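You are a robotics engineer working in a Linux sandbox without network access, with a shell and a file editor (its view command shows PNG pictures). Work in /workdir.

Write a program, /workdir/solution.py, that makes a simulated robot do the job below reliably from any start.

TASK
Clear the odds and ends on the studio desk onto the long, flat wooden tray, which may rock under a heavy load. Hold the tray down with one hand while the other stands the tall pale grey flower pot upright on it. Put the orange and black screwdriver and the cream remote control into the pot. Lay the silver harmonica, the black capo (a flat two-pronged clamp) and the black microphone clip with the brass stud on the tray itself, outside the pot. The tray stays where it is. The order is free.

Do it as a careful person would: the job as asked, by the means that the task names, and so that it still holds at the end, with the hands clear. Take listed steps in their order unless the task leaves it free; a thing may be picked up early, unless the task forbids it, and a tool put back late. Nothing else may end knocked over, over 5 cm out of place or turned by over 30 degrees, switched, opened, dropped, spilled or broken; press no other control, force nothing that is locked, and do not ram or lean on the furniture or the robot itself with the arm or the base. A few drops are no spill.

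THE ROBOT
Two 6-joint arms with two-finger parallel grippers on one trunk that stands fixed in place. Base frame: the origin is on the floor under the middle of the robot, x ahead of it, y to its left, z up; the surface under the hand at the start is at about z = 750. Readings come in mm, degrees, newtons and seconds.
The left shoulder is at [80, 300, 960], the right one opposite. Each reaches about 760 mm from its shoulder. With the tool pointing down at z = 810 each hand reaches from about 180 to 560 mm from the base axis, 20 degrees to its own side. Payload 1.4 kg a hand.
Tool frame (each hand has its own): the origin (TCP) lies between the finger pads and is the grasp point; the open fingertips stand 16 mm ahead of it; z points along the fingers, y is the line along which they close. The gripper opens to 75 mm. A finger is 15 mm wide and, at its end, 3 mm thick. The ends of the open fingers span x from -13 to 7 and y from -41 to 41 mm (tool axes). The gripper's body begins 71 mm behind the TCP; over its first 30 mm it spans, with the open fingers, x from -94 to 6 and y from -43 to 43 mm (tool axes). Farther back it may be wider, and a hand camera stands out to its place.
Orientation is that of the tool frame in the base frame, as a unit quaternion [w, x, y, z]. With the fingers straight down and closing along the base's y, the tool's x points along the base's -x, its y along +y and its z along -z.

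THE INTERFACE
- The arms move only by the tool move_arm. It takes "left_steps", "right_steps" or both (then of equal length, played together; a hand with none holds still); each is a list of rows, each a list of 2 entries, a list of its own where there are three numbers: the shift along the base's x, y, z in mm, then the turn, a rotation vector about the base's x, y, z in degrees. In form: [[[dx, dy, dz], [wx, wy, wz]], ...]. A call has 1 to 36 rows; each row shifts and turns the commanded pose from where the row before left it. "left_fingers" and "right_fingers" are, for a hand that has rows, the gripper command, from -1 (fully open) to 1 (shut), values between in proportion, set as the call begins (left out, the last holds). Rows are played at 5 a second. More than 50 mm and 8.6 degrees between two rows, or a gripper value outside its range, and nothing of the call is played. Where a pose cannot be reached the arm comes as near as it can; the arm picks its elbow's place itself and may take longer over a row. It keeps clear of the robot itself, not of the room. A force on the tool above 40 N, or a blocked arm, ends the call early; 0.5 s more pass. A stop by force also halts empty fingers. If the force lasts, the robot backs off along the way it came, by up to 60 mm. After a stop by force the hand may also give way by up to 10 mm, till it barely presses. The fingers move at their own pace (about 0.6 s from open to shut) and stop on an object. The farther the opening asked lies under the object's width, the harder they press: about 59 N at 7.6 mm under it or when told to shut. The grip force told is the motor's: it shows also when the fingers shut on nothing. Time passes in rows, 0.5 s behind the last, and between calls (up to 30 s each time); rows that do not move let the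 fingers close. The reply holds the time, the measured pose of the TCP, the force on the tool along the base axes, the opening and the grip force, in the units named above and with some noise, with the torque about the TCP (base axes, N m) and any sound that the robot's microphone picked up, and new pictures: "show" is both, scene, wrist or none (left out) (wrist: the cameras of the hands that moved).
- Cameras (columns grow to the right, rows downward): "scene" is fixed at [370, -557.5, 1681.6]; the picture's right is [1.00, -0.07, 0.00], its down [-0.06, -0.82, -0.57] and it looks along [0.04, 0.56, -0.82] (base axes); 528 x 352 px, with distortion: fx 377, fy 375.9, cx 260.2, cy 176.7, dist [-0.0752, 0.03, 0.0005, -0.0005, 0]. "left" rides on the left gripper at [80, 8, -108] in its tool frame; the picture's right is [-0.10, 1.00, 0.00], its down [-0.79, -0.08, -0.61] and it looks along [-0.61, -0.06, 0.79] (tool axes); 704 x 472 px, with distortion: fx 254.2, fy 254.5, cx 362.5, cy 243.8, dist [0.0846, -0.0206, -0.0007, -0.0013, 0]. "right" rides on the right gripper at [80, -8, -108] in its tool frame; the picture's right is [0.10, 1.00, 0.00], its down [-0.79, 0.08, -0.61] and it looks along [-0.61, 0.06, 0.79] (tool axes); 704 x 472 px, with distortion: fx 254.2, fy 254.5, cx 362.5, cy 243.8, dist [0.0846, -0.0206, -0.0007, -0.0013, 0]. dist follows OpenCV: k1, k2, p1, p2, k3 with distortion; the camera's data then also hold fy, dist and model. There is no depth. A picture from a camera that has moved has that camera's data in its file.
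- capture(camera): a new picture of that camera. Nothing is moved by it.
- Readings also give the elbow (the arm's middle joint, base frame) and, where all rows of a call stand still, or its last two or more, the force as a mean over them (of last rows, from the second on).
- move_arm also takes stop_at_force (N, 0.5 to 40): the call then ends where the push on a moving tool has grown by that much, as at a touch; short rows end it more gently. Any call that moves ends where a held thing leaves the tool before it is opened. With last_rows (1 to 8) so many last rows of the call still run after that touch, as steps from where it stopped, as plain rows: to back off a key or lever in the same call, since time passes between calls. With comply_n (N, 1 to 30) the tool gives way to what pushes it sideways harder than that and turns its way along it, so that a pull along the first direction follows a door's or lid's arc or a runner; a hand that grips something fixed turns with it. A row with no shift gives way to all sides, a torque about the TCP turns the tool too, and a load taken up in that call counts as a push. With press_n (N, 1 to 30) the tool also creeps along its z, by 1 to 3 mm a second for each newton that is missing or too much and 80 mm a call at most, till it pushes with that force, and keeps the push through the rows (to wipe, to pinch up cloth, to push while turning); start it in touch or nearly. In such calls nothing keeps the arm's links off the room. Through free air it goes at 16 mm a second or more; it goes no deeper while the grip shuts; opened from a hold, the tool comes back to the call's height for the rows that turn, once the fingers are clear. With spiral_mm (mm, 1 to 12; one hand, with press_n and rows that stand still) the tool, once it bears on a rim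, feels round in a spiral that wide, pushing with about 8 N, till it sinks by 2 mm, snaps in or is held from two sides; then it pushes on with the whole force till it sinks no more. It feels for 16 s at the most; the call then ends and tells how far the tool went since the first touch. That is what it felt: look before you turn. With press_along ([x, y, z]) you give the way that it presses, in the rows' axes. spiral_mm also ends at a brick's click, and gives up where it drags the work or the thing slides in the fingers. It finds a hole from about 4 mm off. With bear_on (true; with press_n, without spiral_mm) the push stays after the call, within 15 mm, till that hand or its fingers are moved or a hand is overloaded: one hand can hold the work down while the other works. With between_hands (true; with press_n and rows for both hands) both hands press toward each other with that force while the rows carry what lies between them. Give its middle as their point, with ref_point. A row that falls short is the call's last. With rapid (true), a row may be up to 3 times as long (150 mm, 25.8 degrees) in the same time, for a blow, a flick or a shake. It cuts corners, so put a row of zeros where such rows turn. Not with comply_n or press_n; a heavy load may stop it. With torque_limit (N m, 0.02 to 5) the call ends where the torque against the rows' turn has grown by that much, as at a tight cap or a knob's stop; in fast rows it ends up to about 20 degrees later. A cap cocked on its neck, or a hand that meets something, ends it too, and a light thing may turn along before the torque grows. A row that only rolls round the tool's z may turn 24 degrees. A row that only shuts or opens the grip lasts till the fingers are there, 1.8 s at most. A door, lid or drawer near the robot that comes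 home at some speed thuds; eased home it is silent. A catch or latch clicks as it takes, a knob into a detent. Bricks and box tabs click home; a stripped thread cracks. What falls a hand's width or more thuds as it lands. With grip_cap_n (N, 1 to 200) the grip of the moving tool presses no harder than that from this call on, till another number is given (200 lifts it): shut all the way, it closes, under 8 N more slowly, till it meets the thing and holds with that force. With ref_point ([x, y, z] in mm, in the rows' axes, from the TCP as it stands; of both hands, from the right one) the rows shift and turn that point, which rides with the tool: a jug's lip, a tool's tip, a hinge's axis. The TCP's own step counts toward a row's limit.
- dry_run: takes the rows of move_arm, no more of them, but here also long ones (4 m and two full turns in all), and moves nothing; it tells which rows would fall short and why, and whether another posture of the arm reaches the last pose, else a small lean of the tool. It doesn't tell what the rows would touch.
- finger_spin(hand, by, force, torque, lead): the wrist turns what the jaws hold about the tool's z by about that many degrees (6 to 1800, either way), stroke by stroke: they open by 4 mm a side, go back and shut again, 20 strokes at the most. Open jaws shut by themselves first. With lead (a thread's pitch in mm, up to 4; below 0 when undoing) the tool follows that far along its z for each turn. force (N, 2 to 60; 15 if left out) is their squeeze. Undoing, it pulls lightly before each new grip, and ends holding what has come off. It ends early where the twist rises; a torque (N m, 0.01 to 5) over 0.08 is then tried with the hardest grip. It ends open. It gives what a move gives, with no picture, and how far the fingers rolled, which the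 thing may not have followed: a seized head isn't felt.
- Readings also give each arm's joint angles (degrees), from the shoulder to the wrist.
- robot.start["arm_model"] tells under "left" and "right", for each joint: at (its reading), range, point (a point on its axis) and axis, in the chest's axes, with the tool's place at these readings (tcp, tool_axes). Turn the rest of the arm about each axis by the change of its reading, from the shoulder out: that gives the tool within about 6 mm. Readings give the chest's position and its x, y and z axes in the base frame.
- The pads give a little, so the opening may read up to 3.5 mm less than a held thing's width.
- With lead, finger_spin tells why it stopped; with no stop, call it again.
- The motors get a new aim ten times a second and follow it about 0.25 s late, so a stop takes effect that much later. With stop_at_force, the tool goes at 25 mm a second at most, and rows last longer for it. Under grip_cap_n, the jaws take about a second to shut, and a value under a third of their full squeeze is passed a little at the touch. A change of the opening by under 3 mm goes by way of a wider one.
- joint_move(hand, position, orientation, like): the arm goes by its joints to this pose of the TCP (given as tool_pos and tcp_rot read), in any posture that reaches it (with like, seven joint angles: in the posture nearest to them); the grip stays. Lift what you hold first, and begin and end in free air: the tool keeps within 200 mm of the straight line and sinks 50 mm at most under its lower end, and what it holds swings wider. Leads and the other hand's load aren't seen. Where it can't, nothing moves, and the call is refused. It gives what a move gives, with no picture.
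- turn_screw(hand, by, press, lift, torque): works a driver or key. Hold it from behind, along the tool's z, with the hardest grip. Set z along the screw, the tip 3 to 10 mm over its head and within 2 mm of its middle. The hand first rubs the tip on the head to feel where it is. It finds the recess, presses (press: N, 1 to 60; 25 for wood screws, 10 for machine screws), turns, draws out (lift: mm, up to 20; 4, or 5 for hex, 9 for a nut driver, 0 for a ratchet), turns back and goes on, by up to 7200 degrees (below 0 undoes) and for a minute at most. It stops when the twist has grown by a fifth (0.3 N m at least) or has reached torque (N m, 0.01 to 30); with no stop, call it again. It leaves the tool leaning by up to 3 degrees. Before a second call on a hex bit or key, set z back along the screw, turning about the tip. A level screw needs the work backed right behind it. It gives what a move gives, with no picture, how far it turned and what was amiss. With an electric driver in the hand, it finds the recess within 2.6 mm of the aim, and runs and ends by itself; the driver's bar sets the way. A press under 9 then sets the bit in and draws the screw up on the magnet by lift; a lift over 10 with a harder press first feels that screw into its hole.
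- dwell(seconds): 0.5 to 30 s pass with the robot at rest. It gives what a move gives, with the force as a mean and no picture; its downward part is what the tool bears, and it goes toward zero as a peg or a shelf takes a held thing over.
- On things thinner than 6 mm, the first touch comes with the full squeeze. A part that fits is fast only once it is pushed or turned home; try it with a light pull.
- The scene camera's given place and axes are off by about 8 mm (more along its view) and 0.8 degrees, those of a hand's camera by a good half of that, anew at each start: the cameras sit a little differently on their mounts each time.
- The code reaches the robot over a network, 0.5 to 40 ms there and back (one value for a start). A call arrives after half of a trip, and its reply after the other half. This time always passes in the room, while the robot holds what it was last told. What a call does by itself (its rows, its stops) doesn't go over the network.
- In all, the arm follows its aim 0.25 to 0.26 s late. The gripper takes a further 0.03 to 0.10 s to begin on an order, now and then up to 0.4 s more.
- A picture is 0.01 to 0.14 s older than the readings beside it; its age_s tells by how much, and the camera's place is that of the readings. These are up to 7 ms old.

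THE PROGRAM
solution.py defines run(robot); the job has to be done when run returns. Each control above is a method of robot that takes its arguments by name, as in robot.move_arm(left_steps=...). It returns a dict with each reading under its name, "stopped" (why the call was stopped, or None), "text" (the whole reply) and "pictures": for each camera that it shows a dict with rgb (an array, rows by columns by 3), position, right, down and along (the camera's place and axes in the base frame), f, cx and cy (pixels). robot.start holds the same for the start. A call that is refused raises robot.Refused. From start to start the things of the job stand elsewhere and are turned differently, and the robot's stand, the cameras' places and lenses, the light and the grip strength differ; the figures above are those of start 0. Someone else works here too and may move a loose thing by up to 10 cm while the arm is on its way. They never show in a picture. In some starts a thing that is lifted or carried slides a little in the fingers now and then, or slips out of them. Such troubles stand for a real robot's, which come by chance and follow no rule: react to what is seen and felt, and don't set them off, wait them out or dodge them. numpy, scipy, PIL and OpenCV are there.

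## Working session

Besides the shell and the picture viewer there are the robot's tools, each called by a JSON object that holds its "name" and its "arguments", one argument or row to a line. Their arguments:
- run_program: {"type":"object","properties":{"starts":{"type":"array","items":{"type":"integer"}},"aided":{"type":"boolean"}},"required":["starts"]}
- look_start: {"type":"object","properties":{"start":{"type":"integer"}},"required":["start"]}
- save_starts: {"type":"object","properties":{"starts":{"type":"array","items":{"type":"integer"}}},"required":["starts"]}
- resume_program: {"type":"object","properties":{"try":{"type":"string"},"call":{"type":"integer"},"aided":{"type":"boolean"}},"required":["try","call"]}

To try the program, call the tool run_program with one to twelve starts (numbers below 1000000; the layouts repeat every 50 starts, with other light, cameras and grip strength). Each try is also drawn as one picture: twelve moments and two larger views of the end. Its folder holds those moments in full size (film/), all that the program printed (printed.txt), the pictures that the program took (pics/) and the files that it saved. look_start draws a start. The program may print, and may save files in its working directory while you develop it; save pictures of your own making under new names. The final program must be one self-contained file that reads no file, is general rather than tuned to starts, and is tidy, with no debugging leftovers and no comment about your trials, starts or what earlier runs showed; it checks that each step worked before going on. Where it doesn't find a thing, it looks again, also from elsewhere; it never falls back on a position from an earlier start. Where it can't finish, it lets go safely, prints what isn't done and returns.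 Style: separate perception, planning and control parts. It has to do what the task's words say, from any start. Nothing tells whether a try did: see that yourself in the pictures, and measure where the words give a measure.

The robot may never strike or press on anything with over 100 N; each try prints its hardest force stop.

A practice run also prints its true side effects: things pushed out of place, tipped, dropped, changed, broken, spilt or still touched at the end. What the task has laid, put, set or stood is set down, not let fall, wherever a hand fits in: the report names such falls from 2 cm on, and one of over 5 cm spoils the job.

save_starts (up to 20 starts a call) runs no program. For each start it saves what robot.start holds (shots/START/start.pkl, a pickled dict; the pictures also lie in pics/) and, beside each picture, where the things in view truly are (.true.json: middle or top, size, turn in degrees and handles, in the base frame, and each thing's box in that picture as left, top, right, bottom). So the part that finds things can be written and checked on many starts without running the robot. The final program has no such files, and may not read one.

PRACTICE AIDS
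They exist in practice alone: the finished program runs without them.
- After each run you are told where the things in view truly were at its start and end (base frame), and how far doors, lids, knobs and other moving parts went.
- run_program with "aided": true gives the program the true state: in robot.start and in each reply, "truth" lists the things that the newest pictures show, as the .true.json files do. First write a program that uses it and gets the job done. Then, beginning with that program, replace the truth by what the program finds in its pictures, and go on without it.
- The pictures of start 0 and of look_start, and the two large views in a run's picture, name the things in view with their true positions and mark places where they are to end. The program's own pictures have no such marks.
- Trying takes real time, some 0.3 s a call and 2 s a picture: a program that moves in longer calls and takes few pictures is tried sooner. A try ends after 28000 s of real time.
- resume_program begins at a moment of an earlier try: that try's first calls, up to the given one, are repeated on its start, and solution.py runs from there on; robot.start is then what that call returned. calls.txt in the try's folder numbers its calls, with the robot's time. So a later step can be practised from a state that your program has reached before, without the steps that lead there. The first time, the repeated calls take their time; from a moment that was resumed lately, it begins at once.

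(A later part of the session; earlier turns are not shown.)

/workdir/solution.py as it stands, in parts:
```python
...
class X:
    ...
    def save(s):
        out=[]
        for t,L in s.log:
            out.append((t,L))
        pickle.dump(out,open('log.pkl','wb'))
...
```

```bash
cd /workdir; ls runs/003_start3 runs/003_start3/pics | head -40; cut -c1-330 runs/003_start3/printed.txt; head -5 runs/003_start3/calls.txt | cut -c1-300
```

```text
runs/003_start3:
calls.txt
film
film.png
log.pkl
pics
printed.txt
solution.py

runs/003_start3/pics:
000_left.json
000_left.png
000_right.json
000_right.png
000_scene.json
000_scene.png
004_left.json
004_left.png
005_left.json
005_left.png
007_left.json
007_left.png
008_left.json
008_left.png
009_left.json
009_left.png
011_left.json
011_left.png
012_left.json
012_left.png
014_left.json
014_left.png
015_left.json
015_left.png
017_left.json
017_left.png
018_left.json
018_left.png
019_left.json
019_left.png
dict_keys(['stopped', 'text', 'time_s', 'left_tool_pos', 'left_tcp_rot', 'left_ft_force', 'left_wrist_torque', 'left_width', 'left_grasp_force', 'left_joint angles', 'left_elbow', 'right_tool_pos', 'right_tcp_rot', 'right_ft_force', 'right_wrist_torque', 'right_width', 'right_grasp_force', 'right_joint angles', 'right_elbow', 'c
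[{'name': 'capo', 'centre': [574.0, -48.0, 756.0], 'size': [73.0, 52.0, 12.0], 'yaw': -90.0, 'tilt': 0, 'foot_top_z': [750.0, 762.0]}, {'name': 'keyboard tray', 'centre': [450.0, -10.0, 757.0], 'size': [440.0, 150.0, 14.0], 'yaw': -90.0, 'tilt': 0, 'foot_top_z': [750.0, 764.0]}, {'name': 'flower pot', 'centre': [620.0, -170.0, 8
['Refused', 'start']
1 still left t 1.1 cmd [396.6 298.  885.1] err [ 0.  -0.2  0. ] [-0.  -0.  -0.1] F [0.2, 0.6, -0.1] [0.01, 0.0, -0.04] w 75.2 0.2 q [0.3, 26.8, 0.0, 93.2, 60.2, 89.7, -0.3] None
2 still left t 2.3 cmd [396.6 298.  885.1] err [ 0.  -0.2  0. ] [-0.  -0.  -0.1] F [0.6, -0.5, -0.2] [-0.03, 0.01, 0.04] w 75.2 0.2 q [0.3, 26.8, 0.0, 93.2, 60.2, 89.7, -0.3] None
3 still left t 3.4 cmd [396.6 298.  885.1] err [ 0.  -0.2  0. ] [-0.  -0.  -0.1] F [-0.2, -0.5, 0.8] [0.03, -0.03, -0.01] w 75.2 0.1 q [0.3, 26.8, 0.0, 93.2, 60.2, 89.7, -0.3] None
4  left t 4.9 cmd [380. 250. 950.] err [ 0.1  0.9 -5. ] [ 0.   0.7 -0.3] F [-0.5, 1.1, -1.9] [-0.04, 0.01, -0.09] w 75.2 0.1 q [7.7, 22.0, 0.0, 86.3, 72.4, 89.9, 7.4] None
5  left t 7.0 cmd [400. 100. 950.] err [-1.2 -0.9  1.9] [-0.3 -0.3 -0.5] F [-5.7, 2.8, -2.2] [-0.08, 0.02, -0.07] w 75.2 0.0 q [27.7, 37.0, 0.0, 61.8, 80.7, 89.8, 27.3] None
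6  left t 8.7 cmd [400.   0. 900.] err [-0.5  0.5  3.8] [-0.5 -0.2 -0.3] F [-5.9, 4.3, -1.4] [-0.04, 0.02, -0.03] w 75.2 0.0 q [37.9, 54.3, 0.0, 42.5, 82.7, 89.8, 37.6] None
7  left t 11.1 cmd [450. 100. 900.] err [-2.  -1.5 -6.4] [0.6 0.9 0.3] F [4.0, -2.5, -0.3] [0.01, 0.0, 0.02] w 75.2 0.0 q [29.0, 53.5, 0.0, 46.5, 81.0, 90.0, -15.7] None
8  left t 13.4 cmd [450. 100. 900.] err [-0.4  1.7 -4.2] [0.3 0.6 0.3] F [5.7, -2.4, 1.0] [0.08, 0.04, 0.05] w 75.2 0.0 q [31.8, 46.1, 0.0, 59.3, 75.4, 89.8, -57.9] None
9  left t 14.9 cmd [450. 150. 850.] err [-1.  -0.7 -4.1] [0.3 0.8 0.2] F [8.3, -4.8, -0.2] [-0.01, 0.01, 0.06] w 75.2 0.0 q [26.5, 41.9, 0.0, 78.1, 60.8, 89.9, -63.3] None
10  left t 19.8 cmd [450. 100. 900.] err [-1.3 -0.9 -4.9] [ 0.3  0.4 -0.7] F [5.1, -1.8, 0.4] [-0.01, 0.01, -0.05] w 75.2 0.1 q [22.1, 44.1, 0.0, 62.9, 73.5, 90.1, 66.4] None
11  left t 21.8 cmd [450. 100. 900.] err [-1.8  0.1 -5.5] [ 0.4  0.8 -0.3] F [4.3, -1.2, -0.2] [0.03, 0.02, -0.02] w 75.2 0.1 q [21.6, 37.2, 0.0, 74.5, 69.1, 90.1, 101.3] None
12  left t 25.1 cmd [500. 100. 900.] err [-0.7  2.2  3.6] [ 0.1 -0.1  0.2] F [-2.7, 2.6, -0.6] [0.03, 0.04, 0.03] w 75.2 0.0 q [24.3, 46.4, 0.0, 56.1, 63.6, 96.3, 23.7] None
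13  left t 27.0 cmd [400. 150. 850.] err [-1.1  0.3 -4.4] [0.  0.7 0. ] F [3.6, -1.6, -0.1] [-0.02, 0.02, 0.02] w 75.2 0.1 q [24.7, 20.7, 0.0, 111.3, 30.4, 97.9, 23.4] None
14  left t 28.7 cmd [400. 100. 950.] err [1.4 2.5 0.7] [-0.1 -0.5 -0.5] F [-5.1, 3.6, -2.5] [0.05, -0.05, -0.03] w 75.2 0.1 q [27.2, 37.2, 0.0, 61.7, 80.6, 90.1, 26.8] None
15  left t 31.0 cmd [480. 260. 840.] err [-2.1  1.4  2.4] [0.3 0.  0. ] F [-3.5, -0.3, 0.2] [0.09, 0.07, 0.02] w 75.2 0.0 q [4.9, 48.3, 0.0, 67.6, 64.1, 90.3, 4.9] None
16  left t 33.2 cmd [380. 300. 950.] err [ 2.3  1.7 -3.1] [ 0.3 -0.2 -0.1] F [4.7, -0.9, 0.9] [0.06, 0.0, 0.04] w 75.2 0.1 q [-0.1, 20.9, 0.0, 87.2, 71.7, 90.3, -0.2] None
17  right t 34.7 cmd [ 380. -300.  950.] err [-0.4 -0.3 -5.3] [0.5 0.8 0.1] F [-0.6, 0.4, -2.2] [0.03, -0.03, 0.0] w 75.1 0.1 q [-0.2, 21.3, 0.0, 87.4, 72.1, 89.6, -0.3] None
18  right t 36.8 cmd [ 400. -150.  980.] err [-0.8  1.4  2.2] [ 0.3 -0.1  0.2] F [-4.4, -2.5, -2.5] [0.04, -0.01, 0.01] w 75.1 0.0 q [21.4, 32.5, 0.0, 62.2, 85.1, 89.6, 21.2] None
19  right t 38.5 cmd [400. -50. 920.] err [-2.1  1.2  2.1] [0.5 0.5 0.2] F [-5.0, -3.3, -1.6] [0.05, 0.05, 0.02] w 75.1 0.1 q [33.1, 44.6, 0.0, 55.9, 79.6, 89.4, 32.9] None
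20  right t 40.9 cmd [ 430. -120.  920.] err [-0.9  2.2 -4.9] [-0.3  0.7 -0.3] F [5.0, 2.6, 0.5] [0.0, 0.04, -0.01] w 75.1 0.0 q [28.0, 44.4, 0.0, 58.0, 78.4, 90.0, -16.6] None
21  right t 43.2 cmd [ 430. -120.  920.] err [-1.2 -0.5 -4.1] [-0.3  0.6 -0.6] F [5.1, 2.4, 0.9] [0.0, 0.03, -0.01] w 75.1 0.0 q [31.2, 38.1, 0.0, 68.4, 74.2, 89.9, -58.3] None
22  right t 48.7 cmd [ 400. -150.  900.] err [-0.8  1.7 -3.5] [-0.2  0.5  0.4] F [3.6, 1.4, -0.4] [0.01, 0.0, 0.05] w 75.1 0.0 q [17.4, 24.4, 0.0, 93.9, 62.1, 90.1, 87.1] None
23  right t 51.8 cmd [ 400. -150.  980.] err [ 0.1 -0.7  0.5] [ 0.1 -0.3 -0.8] F [-4.3, -2.0, -0.7] [0.01, -0.04, -0.03] w 75.1 0.1 q [21.2, 32.3, 0.0, 62.8, 84.6, 90.0, 22.0] None
24  right t 53.4 cmd [ 400. -200. 1020.] err [ 0.9  3.6 -2.8] [ 0.4  0.6 -0.3] F [3.8, 2.2, 2.1] [0.04, 0.06, -0.01] w 75.1 0.1 q [16.6, 15.7, 0.0, 77.4, 73.1, 93.8, 16.6] None
25  right t 55.1 cmd [ 500. -190. 1020.] err [-3.   3.2  1.8] [ 0.5  0.  -0.1] F [-5.7, -1.4, -3.1] [0.06, -0.03, -0.01] w 75.1 0.0 q [15.4, 29.2, 0.0, 58.9, 67.7, 96.0, 14.3] None
26  right t 57.2 cmd [ 380. -300.  950.] err [ 2.5 -0.3 -3.2] [-0.2  0.1 -0.2] F [4.4, 1.2, 0.7] [-0.04, -0.04, -0.06] w 75.1 0.0 q [0.0, 21.2, 0.0, 86.9, 72.0, 90.2, 0.2] None
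27  right t 59.1 cmd [ 370. -307.  830.] err [3.3 0.1 4.3] [-0.2 -0.7 -0.1] F [-0.2, 1.0, 2.2] [-0.06, 0.03, -0.03] w 75.1 0.2 q [-1.0, 25.7, 0.0, 107.2, 46.4, 90.2, -0.9] None
time_s: 59.1
left_tool_pos: [381.6, 301.9, 947.1]
left_tcp_rot: [0.001, 0.001, 1.0, 0.003]
left_ft_force: [2.6, 0.3, 0.0]
left_mean force: [2.82, -0.22, 0.3]
left_wrist_torque: [0.07, -0.04, 0.04]
left_width: 75.2
left_grasp_force: 0.0
left_joint angles: [-0.2, 20.8, 0.0, 87.4, 71.7, 90.3, -0.2]
left_elbow: [172.5, 302.7, 1208.4]
right_tool_pos: [373.3, -306.9, 834.3]
right_tcp_rot: [0.006, 0.001, 1.0, -0.002]
right_ft_force: [-0.2, 1.0, 2.2]
right_mean force: [0.04, 0.24, 1.86]
right_wrist_torque: [-0.06, 0.03, -0.03]
right_width: 75.1
right_grasp_force: 0.2
right_joint angles: [-1.0, 25.7, 0.0, 107.2, 46.4, 90.2, -0.9]
right_elbow: [194.2, -302.2, 1200.1]
right joints allow a turn about the tool's z of: [120.0, -120.0]
chest position: [-0.1, -0.0, 960.0]
chest axes: [[1.0, 0.0, 0.0], [0.0, 1.0, 0.0], [0.0, 0.0, 1.0]]
dict_keys(['stopped', 'text', 'taken', 'truth', 'pictures']) taken
{'stopped': None, 'text': 'left hand would fall short: row 1 (row 1: joint 4 at its end (1 is at the shoulder); short by 202.0 mm and 0.0 degrees; no clear posture reaches the last pose from here)', 'left hand would fall short': 'row 1 (row 1: joint 4 at its end (1 is at the shoulder); short by 202.0 mm and 0.0 degrees; no clear
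1 1.1 s move_arm
2 2.3 s move_arm
3 3.4 s move_arm
4 4.9 s move_arm
5 7.0 s move_arm
```

View /workdir/runs/003_start3/film.png

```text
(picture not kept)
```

```bash
cd /workdir; cat > dev/cam.py <<'E'
import numpy as np, cv2, pickle
from scipy.spatial.transform import Rotation as Ro
np.set_printoptions(precision=2,suppress=True,linewidth=200)
class Cam:
    def __init__(s,p):
        s.rgb=np.asarray(p['rgb']); s.pos=np.array(p['position'],float)
        s.R=Ro.from_matrix(np.array([p['right'],p['down'],p['along']]).T).as_matrix()
        s.K=np.array([[p['f'],0,p['cx']],[0,p['fy'],p['cy']],[0,0,1.]]); s.d=np.array(p['dist'],float)
    def proj(s,P):
        q=(np.asarray(P,float)-s.pos)@s.R; z=np.maximum(q[...,2],1e-3); x=q[...,0]/z;y=q[...,1]/z
        r2=x*x+y*y;k1,k2,p1,p2,k3=s.d; bad=(r2>3.2)|(q[...,2]<1); r2=np.minimum(r2,3.2);g=1+k1*r2+k2*r2*r2
        u=(x*g+2*p1*x*y+p2*(r2+2*x*x))*s.K[0,0]+s.K[0,2]; v=(y*g+p1*(r2+2*y*y)+2*p2*x*y)*s.K[1,1]+s.K[1,2]
        uv=np.stack([u,v],-1); uv[bad]=-999; return uv
    def ray(s,uv):
        n=cv2.undistortPointsIter(np.asarray(uv,float).reshape(-1,1,2),s.K,s.d,None,None,(3,40,1e-6)).reshape(-1,2)
        r=np.c_[n,np.ones(len(n))]@s.R.T; return r/np.linalg.norm(r,axis=1)[:,None]
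    def plane(s,uv,z):
        r=s.ray(uv); return s.pos+r*((z-s.pos[2])/r[:,2])[:,None]
    def ortho(s,x0,x1,y0,y1,z,res=1.):
        X,Y=np.meshgrid(np.arange(x0,x1,res),np.arange(y0,y1,res),indexing='ij')
        uv=s.proj(np.stack([X,Y,np.full(X.shape,z)],-1)).astype(np.float32)
        return cv2.remap(s.rgb,uv[...,0],uv[...,1],cv2.INTER_LINEAR)
def mont(ims,cols,name,scale=1):
    h=max(i.shape[0] for i in ims);w=max(i.shape[1] for i in ims);rows=-(-len(ims)//cols)
    W=np.zeros((rows*h,cols*w,3),np.uint8)
    for k,i in enumerate(ims):
        if i.ndim==2: i=np.dstack([i]*3)
        W[k//cols*h:k//cols*h+i.shape[0],k%cols*w:k%cols*w+i.shape[1]]=i
    if scale!=1: W=cv2.resize(W,None,fx=scale,fy=scale,interpolation=cv2.INTER_AREA if scale<1 else cv2.INTER_CUBIC)
    cv2.imwrite('/workdir/pics/'+name+'.png',W[...,::-1])
def box(im,c,t,col=(0,255,0)):
    R=Ro.from_euler('z',t['yaw'],degrees=True).as_matrix(); h=np.array(t['size'])/2
    for ax in range(3):
        for a in (-1,1):
            for b in (-1,1):
                P=np.zeros((40,3));P[:,ax]=np.linspace(-1,1,40);P[:,(ax+1)%3]=a;P[:,(ax+2)%3]=b
                uv=c.proj((P*h)@R.T+t['centre']); uv=uv[uv[:,0]>-900]
                if len(uv)>1: cv2.polylines(im,[np.int32(uv*16)],False,col,1,cv2.LINE_AA,4)
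E
cat > dev/v1.py <<'E'
from cam import *
L=pickle.load(open('/workdir/runs/003_start3/log.pkl','rb'))
T={t['name']:t for t in L[0][1]['truth']}
ims=[]
for i in [5,7,8,11,12,15,18,21,25]:
    for h,p in L[i][1]['pictures'].items():
        c=Cam(p);im=c.rgb.copy()
        for n in ['keyboard tray','harmonica','remote control','capo']: box(im,c,T[n])
        ims.append(im)
mont(ims,3,'a')
E
python3 dev/v1.py
```

```text
(no output)
```

View /workdir/pics/a.png

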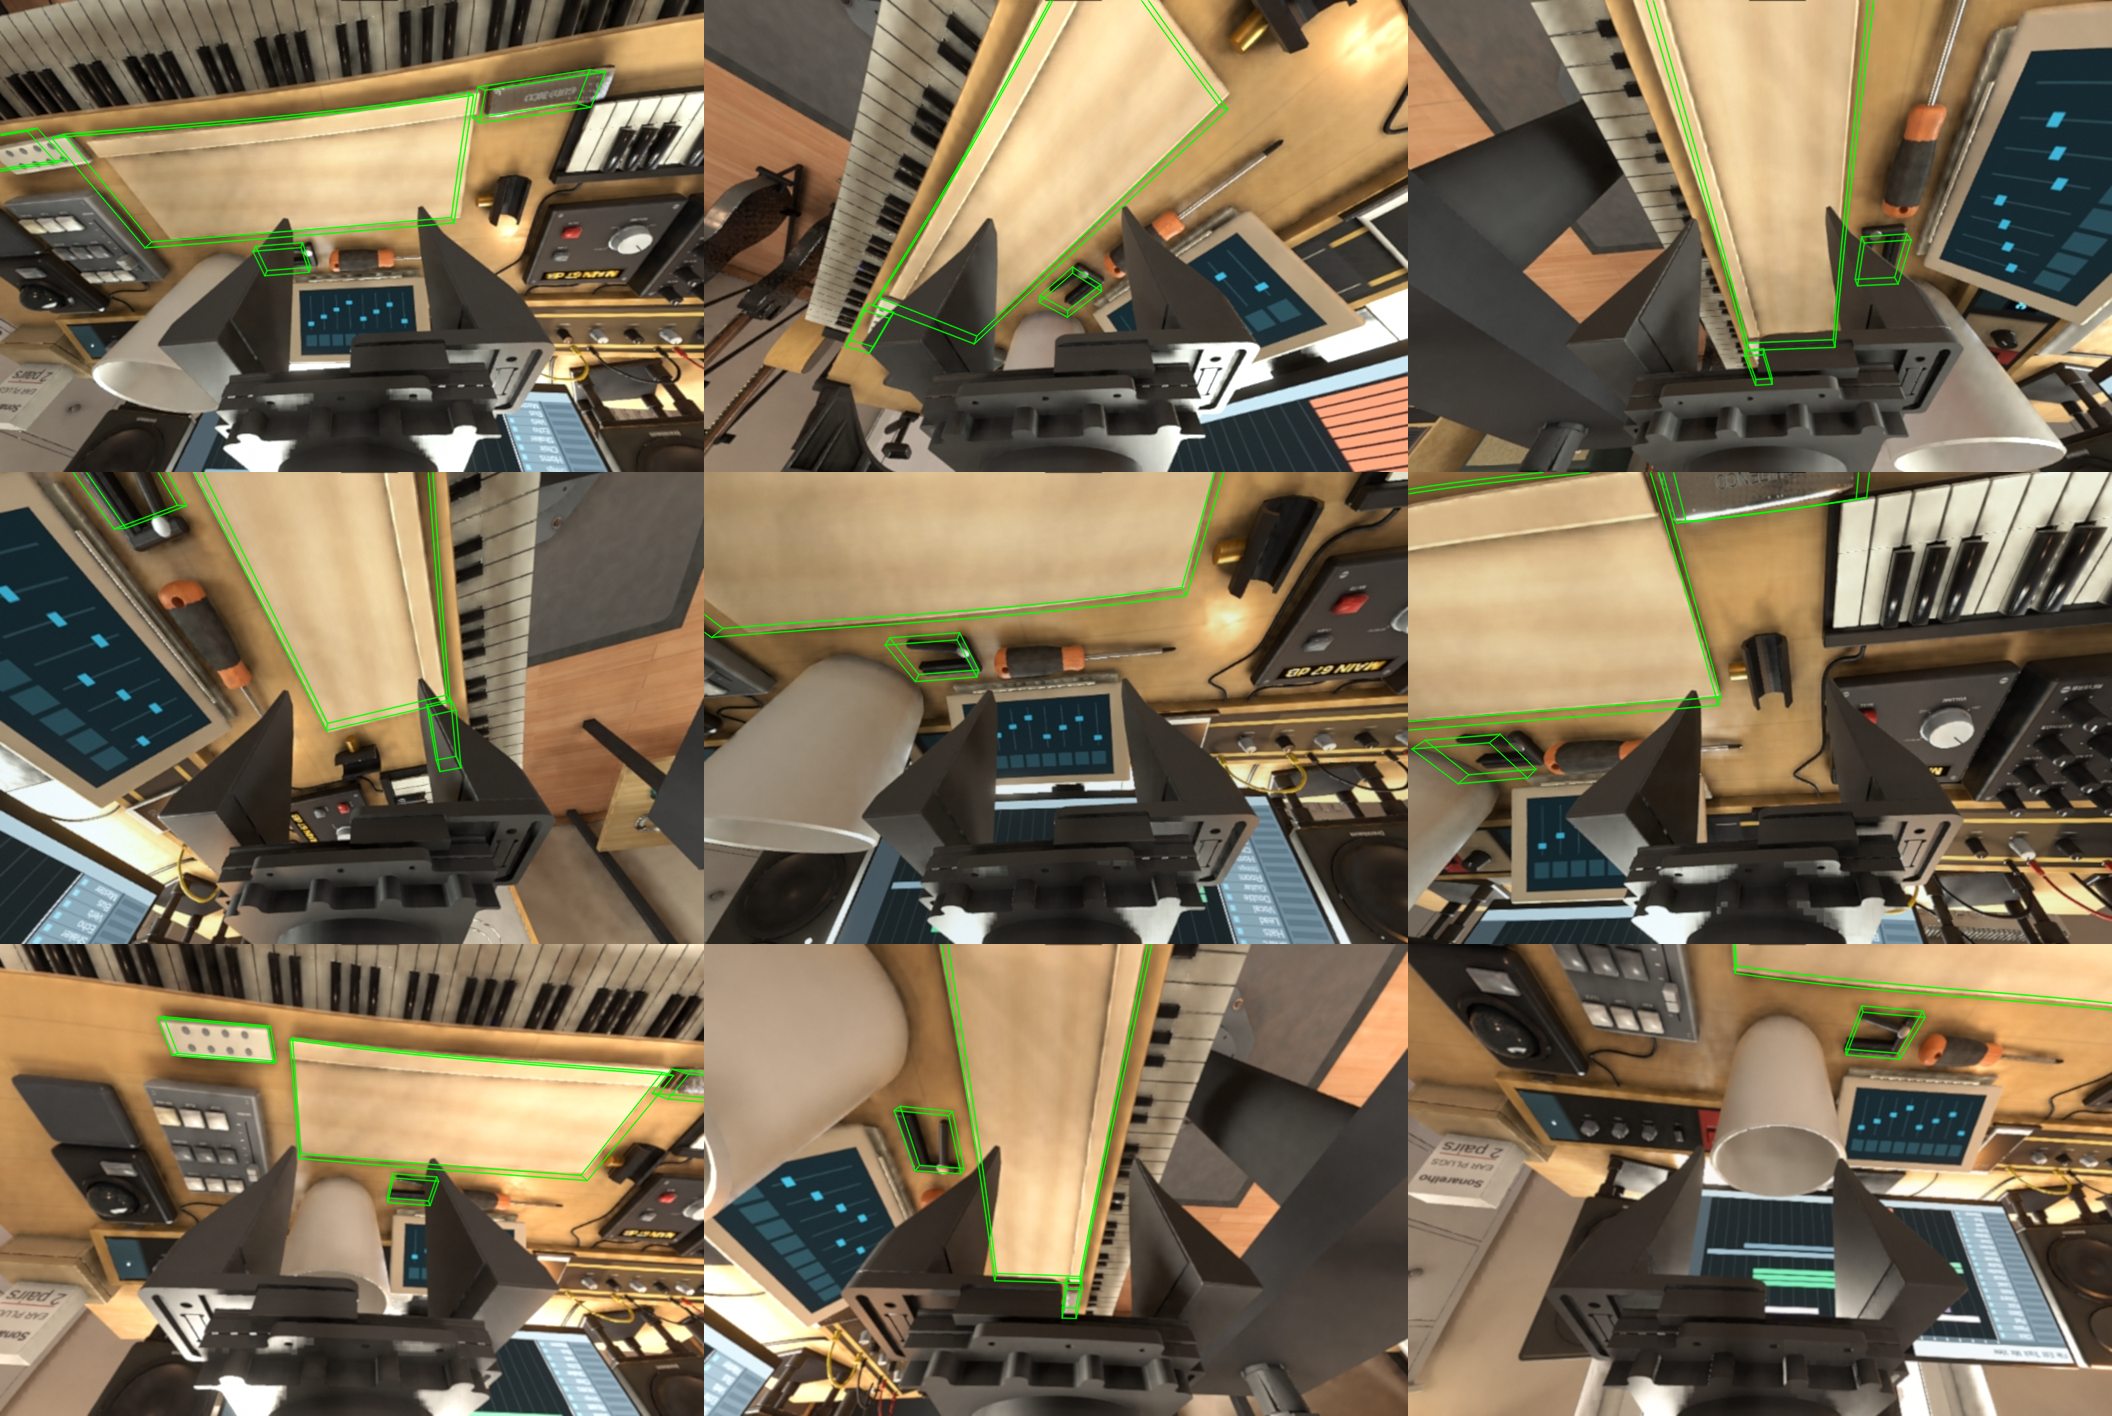

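```bash
cd /workdir; cat > dev/v2.py <<'E'
from cam import *
import json,itertools
from scipy.optimize import least_squares
C8=np.array(list(itertools.product([-.5,.5],repeat=3)))
def truecam(s,h):
    d=pickle.load(open(f'/workdir/shots/{s}/start.pkl','rb'))
    c=Cam(d['pictures'][h]); T=[t for t in json.load(open(f'/workdir/shots/{s}/pics/000_{h}.true.json'))['things'] if 'size' in t and t['name']!='flower pot']
    p0,R0=c.pos.copy(),c.R.copy()
    H,W=c.rgb.shape[:2]
    def cor(t): return (C8*t['size'])@Ro.from_euler('z',t['yaw'],degrees=True).as_matrix().T+t['centre']
    T=[t for t in T if min(t['box'][:2])>0 and t['box'][2]<W-1 and t['box'][3]<H-1]
    keys=[t for t in json.load(open(f'/workdir/shots/{s}/pics/000_{h}.true.json'))['things'] if 'size' not in t and 'piano' not in t['name']]
    def res(x):
        c.pos=p0+x[:3];c.R=Ro.from_rotvec(np.radians(x[3:])).as_matrix()@R0
        r=[]
        for t in T:
            uv=c.proj(cor(t)); r+=list(np.r_[uv.min(0),uv.max(0)]-t['box'])
        for t in keys:
            b=t['box']; r+=list(.3*(c.proj(np.array([t['centre']]))[0]-[(b[0]+b[2])/2,(b[1]+b[3])/2]))
        return np.r_[r,x[:3]/30,x[3:]/10]
    o=least_squares(res,np.zeros(6),loss='soft_l1'); r=res(o.x)
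    tcp=np.array(d[h+'_tool_pos']) if h!='scene' else np.array([450,0,750.])
    return c,o.x,np.abs(r).mean(),c.pos+c.R@R0.T@(tcp-p0)-tcp,len(T)
if __name__=='__main__':
  for h in ['left','right','scene']:
    X=[]
    for s in range(36):
        c,x,r,dt,n=truecam(s,h); X.append(np.r_[x,dt])
        if s<12 and h!='scene': print(s,h,x,dt,round(r,2),n)
    print(h,np.mean(X,0),np.std(X,0))
E
python3 dev/v2.py
```

```text
Traceback (most recent call last):
  File "/workdir/dev/v2.py", line 28, in <module>
    c,x,r,dt,n=truecam(s,h); X.append(np.r_[x,dt])
               ~~~~~~~^^^^^
  File "/workdir/dev/v2.py", line 11, in truecam
    T=[t for t in T if min(t['box'][:2])>0 and t['box'][2]<W-1 and t['box'][3]<H-1]
                           ~^^^^^^^
KeyError: 'box'
```

```bash
cd /workdir; sed -i "s/if 'size' in t and t\['name'\]/if 'size' in t and 'box' in t and t['name']/; s/if 'size' not in t and/if 'size' not in t and 'box' in t and/" dev/v2.py; python3 dev/v2.py
```

```text
0 left [ 1.64  6.04 -1.07 -0.13 -1.82 -1.59] [4.81 3.57 1.5 ] 3.67 4
1 left [ 9.89  4.41 11.93 -2.55  5.    1.36] [0.43 1.27 5.76] 3.01 4
2 left [31.09 13.55 19.52 -4.9   9.59  1.39] [12.44  5.6   8.51] 2.05 4
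3 left [ 6.43 19.05 13.53 -4.14  1.53 -1.67] [ 3.1   8.92 12.49] 1.48 4
4 left [ 3.75  4.6   4.24 -1.31  1.23 -1.63] [ 1.12 -0.11  2.79] 4.93 4
5 left [18.29 -2.3  13.4  -0.06  5.81  1.29] [ 7.19 -0.74  5.8 ] 4.82 4
6 left [20.77  4.49  4.38 -0.14  6.01 -0.71] [ 8.98  3.29 -3.4 ] 5.52 4
7 left [-0.04 10.7   1.17 -2.3   1.21  0.21] [-2.29  6.63 -0.03] 3.3 4
8 left [ 2.24 13.81 -1.91 -1.91 -1.6  -5.8 ] [3.91 2.27 0.72] 4.62 4
9 left [10.58  9.46  9.63 -4.54  3.26  0.85] [4.51 1.92 6.07] 1.63 4
10 left [11.25 14.13 21.98 -1.23  1.97 -3.25] [ 6.81  7.49 19.64] 2.12 4
11 left [ 6.12  6.19 16.34 -0.63  4.55 -1.99] [-3.06  2.31 10.38] 5.42 4
left [11.71  8.31 10.48 -1.88  3.36 -0.45  5.05  4.06  6.48] [10.75  5.46  9.39  1.63  3.03  2.08  6.6   3.51  8.63]
0 right [ 34.06 -16.01   5.54   5.41   7.73  -0.3 ] [18.99 -5.78 -2.96] 0.6 2
1 right [ 21.44 -15.81  25.3    4.31   6.93   0.23] [ 8.16 -7.31 17.53] 2.6 3
2 right [ 4.85  0.65 11.49  1.27  4.63 -1.02] [-3.96  1.76  5.52] 0.8 3
3 right [ 28.27 -16.36  11.92   4.42   6.24  -0.59] [16.25 -8.52  4.8 ] 1.3 2
4 right [11.48 -8.34 -1.11  0.12  3.26  2.32] [ 4.81 -4.98 -5.48] 2.68 2
5 right [ 25.1  -20.32  10.46   4.47   5.26   0.72] [ 14.78 -10.74   4.49] 1.6 2
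6 right [ 1.68 -0.14 -2.11 -0.31 -0.44  1.67] [ 2.22  1.61 -1.55] 0.04 1
7 right [ 81.98 -26.56  18.04   4.87  18.67   1.98] [ 42.97 -14.43  -0.37] 5.06 3
8 right [ 70.33 -30.95  20.24   7.26  15.43   2.03] [ 38.32 -13.87   4.99] 4.54 3
9 right [ 23.19 -19.96  -0.56   3.62   5.14   3.16] [12.48 -8.87 -6.34] 0.76 2
10 right [ 36.28 -20.5    9.39   4.24   9.23   1.38] [ 17.79 -10.44  -1.11] 1.89 2
11 right [ 3.29  3.15  0.74  0.72  1.14 -0.51] [ 1.2   3.81 -0.74] 1.51 2
right [ 29.21 -15.06  10.6    3.52   7.02   0.22  15.02  -7.91   3.29] [28.47 13.29  7.96  2.54  6.54  2.2  14.95  7.54  6.12]
scene [ 6.56 -6.06  3.68  0.42  0.36 -0.01  0.85 -0.02 10.11] [12.38  9.01 14.83  0.67  0.78  0.53  9.36  9.22 10.25]
```

```bash
cd /workdir; cat > dev/v3.py <<'E'
from cam import *
L=pickle.load(open('/workdir/runs/003_start3/log.pkl','rb'))
ims=[]
for h in ['left','right']:
    S=np.array([l[1]['pictures'][h]['rgb'] for l in L if h in l[1]['pictures']])
    ims.append(np.median(S,0).astype(np.uint8))
for h in ['left','right']:
    S=np.array([cv2.imread(f'/workdir/shots/{s}/pics/000_{h}.png')[...,::-1] for s in range(36)])
    ims.append(S.mean(0).astype(np.uint8))
for k,h in enumerate(['left','right']):
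    d=L[5 if h=='left' else 18][1]; c=Cam(d['pictures'][h]); R=Ro.from_quat(d[h+'_tcp_rot'],scalar_first=True).as_matrix();p=np.array(d[h+'_tool_pos'])
    print(R.T@(c.pos-p), (R.T@c.R).T.round(4).tolist())
    for P in [(0,37.5,0),(0,-37.5,0),(7,37.5,16),(7,-37.5,16),(-13,37.5,16),(-13,-37.5,16),(0,0,0),(6,43,-71),(6,-43,-71)]:
        uv=c.proj(np.array([p+R@P]))[0]; print(P,uv)
        for j in (k,k+2): cv2.circle(ims[j],np.int32(uv*16),24,(0,255,0),-1,cv2.LINE_AA,4)
mont(ims,2,'a',1.4)
E
python3 dev/v3.py
```

```text
[  79.73    8.21 -107.83] [[-0.0977, 0.9952, 0.0022], [-0.786, -0.0758, -0.6135], [-0.6104, -0.0617, 0.7897]]
(0, 37.5, 0) [434.49 232.71]
(0, -37.5, 0) [292.29 243.74]
(7, 37.5, 16) [429.08 205.39]
(7, -37.5, 16) [295.15 216.65]
(-13, 37.5, 16) [426.89 234.89]
(-13, -37.5, 16) [303.72 244.4 ]
(0, 0, 0) [362.22 238.36]
(6, 43, -71) [515.99 363.82]
(6, -43, -71) [212.41 378.48]
[  80.02   -7.93 -107.81] [[0.0945, 0.9955, -0.0005], [-0.7866, 0.0744, -0.613], [-0.6102, 0.0583, 0.7901]]
(0, 37.5, 0) [432.83 244.22]
(0, -37.5, 0) [290.74 233.42]
(7, 37.5, 16) [429.96 217.15]
(7, -37.5, 16) [296.15 206.09]
(-13, 37.5, 16) [421.52 244.84]
(-13, -37.5, 16) [298.42 235.53]
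(0, 0, 0) [363.03 238.96]
(6, 43, -71) [511.88 378.89]
(6, -43, -71) [208.68 364.95]
```

View /workdir/pics/a.png

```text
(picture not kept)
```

```bash
cd /workdir; ls runs/003_start3/film; python3 -c "
from PIL import Image
import glob
f=sorted(glob.glob('runs/003_start3/film/*'))
print(Image.open(f[2]).size)
W=Image.new('RGB',(1600,800))
W.paste(Image.open(f[2]).crop((270,90,470,290)).resize((800,800),Image.LANCZOS),(0,0))
W.paste(Image.open(f[7]).crop((110,30,310,230)).resize((800,800),Image.LANCZOS),(800,0))
W.save('pics/b.png')"
```

```text
00_0s.png
01_7s.png
02_13s.png
03_20s.png
04_25s.png
05_31s.png
06_37s.png
07_43s.png
08_49s.png
09_55s.png
10_59s.png
11_59s.png
(640, 400)
```

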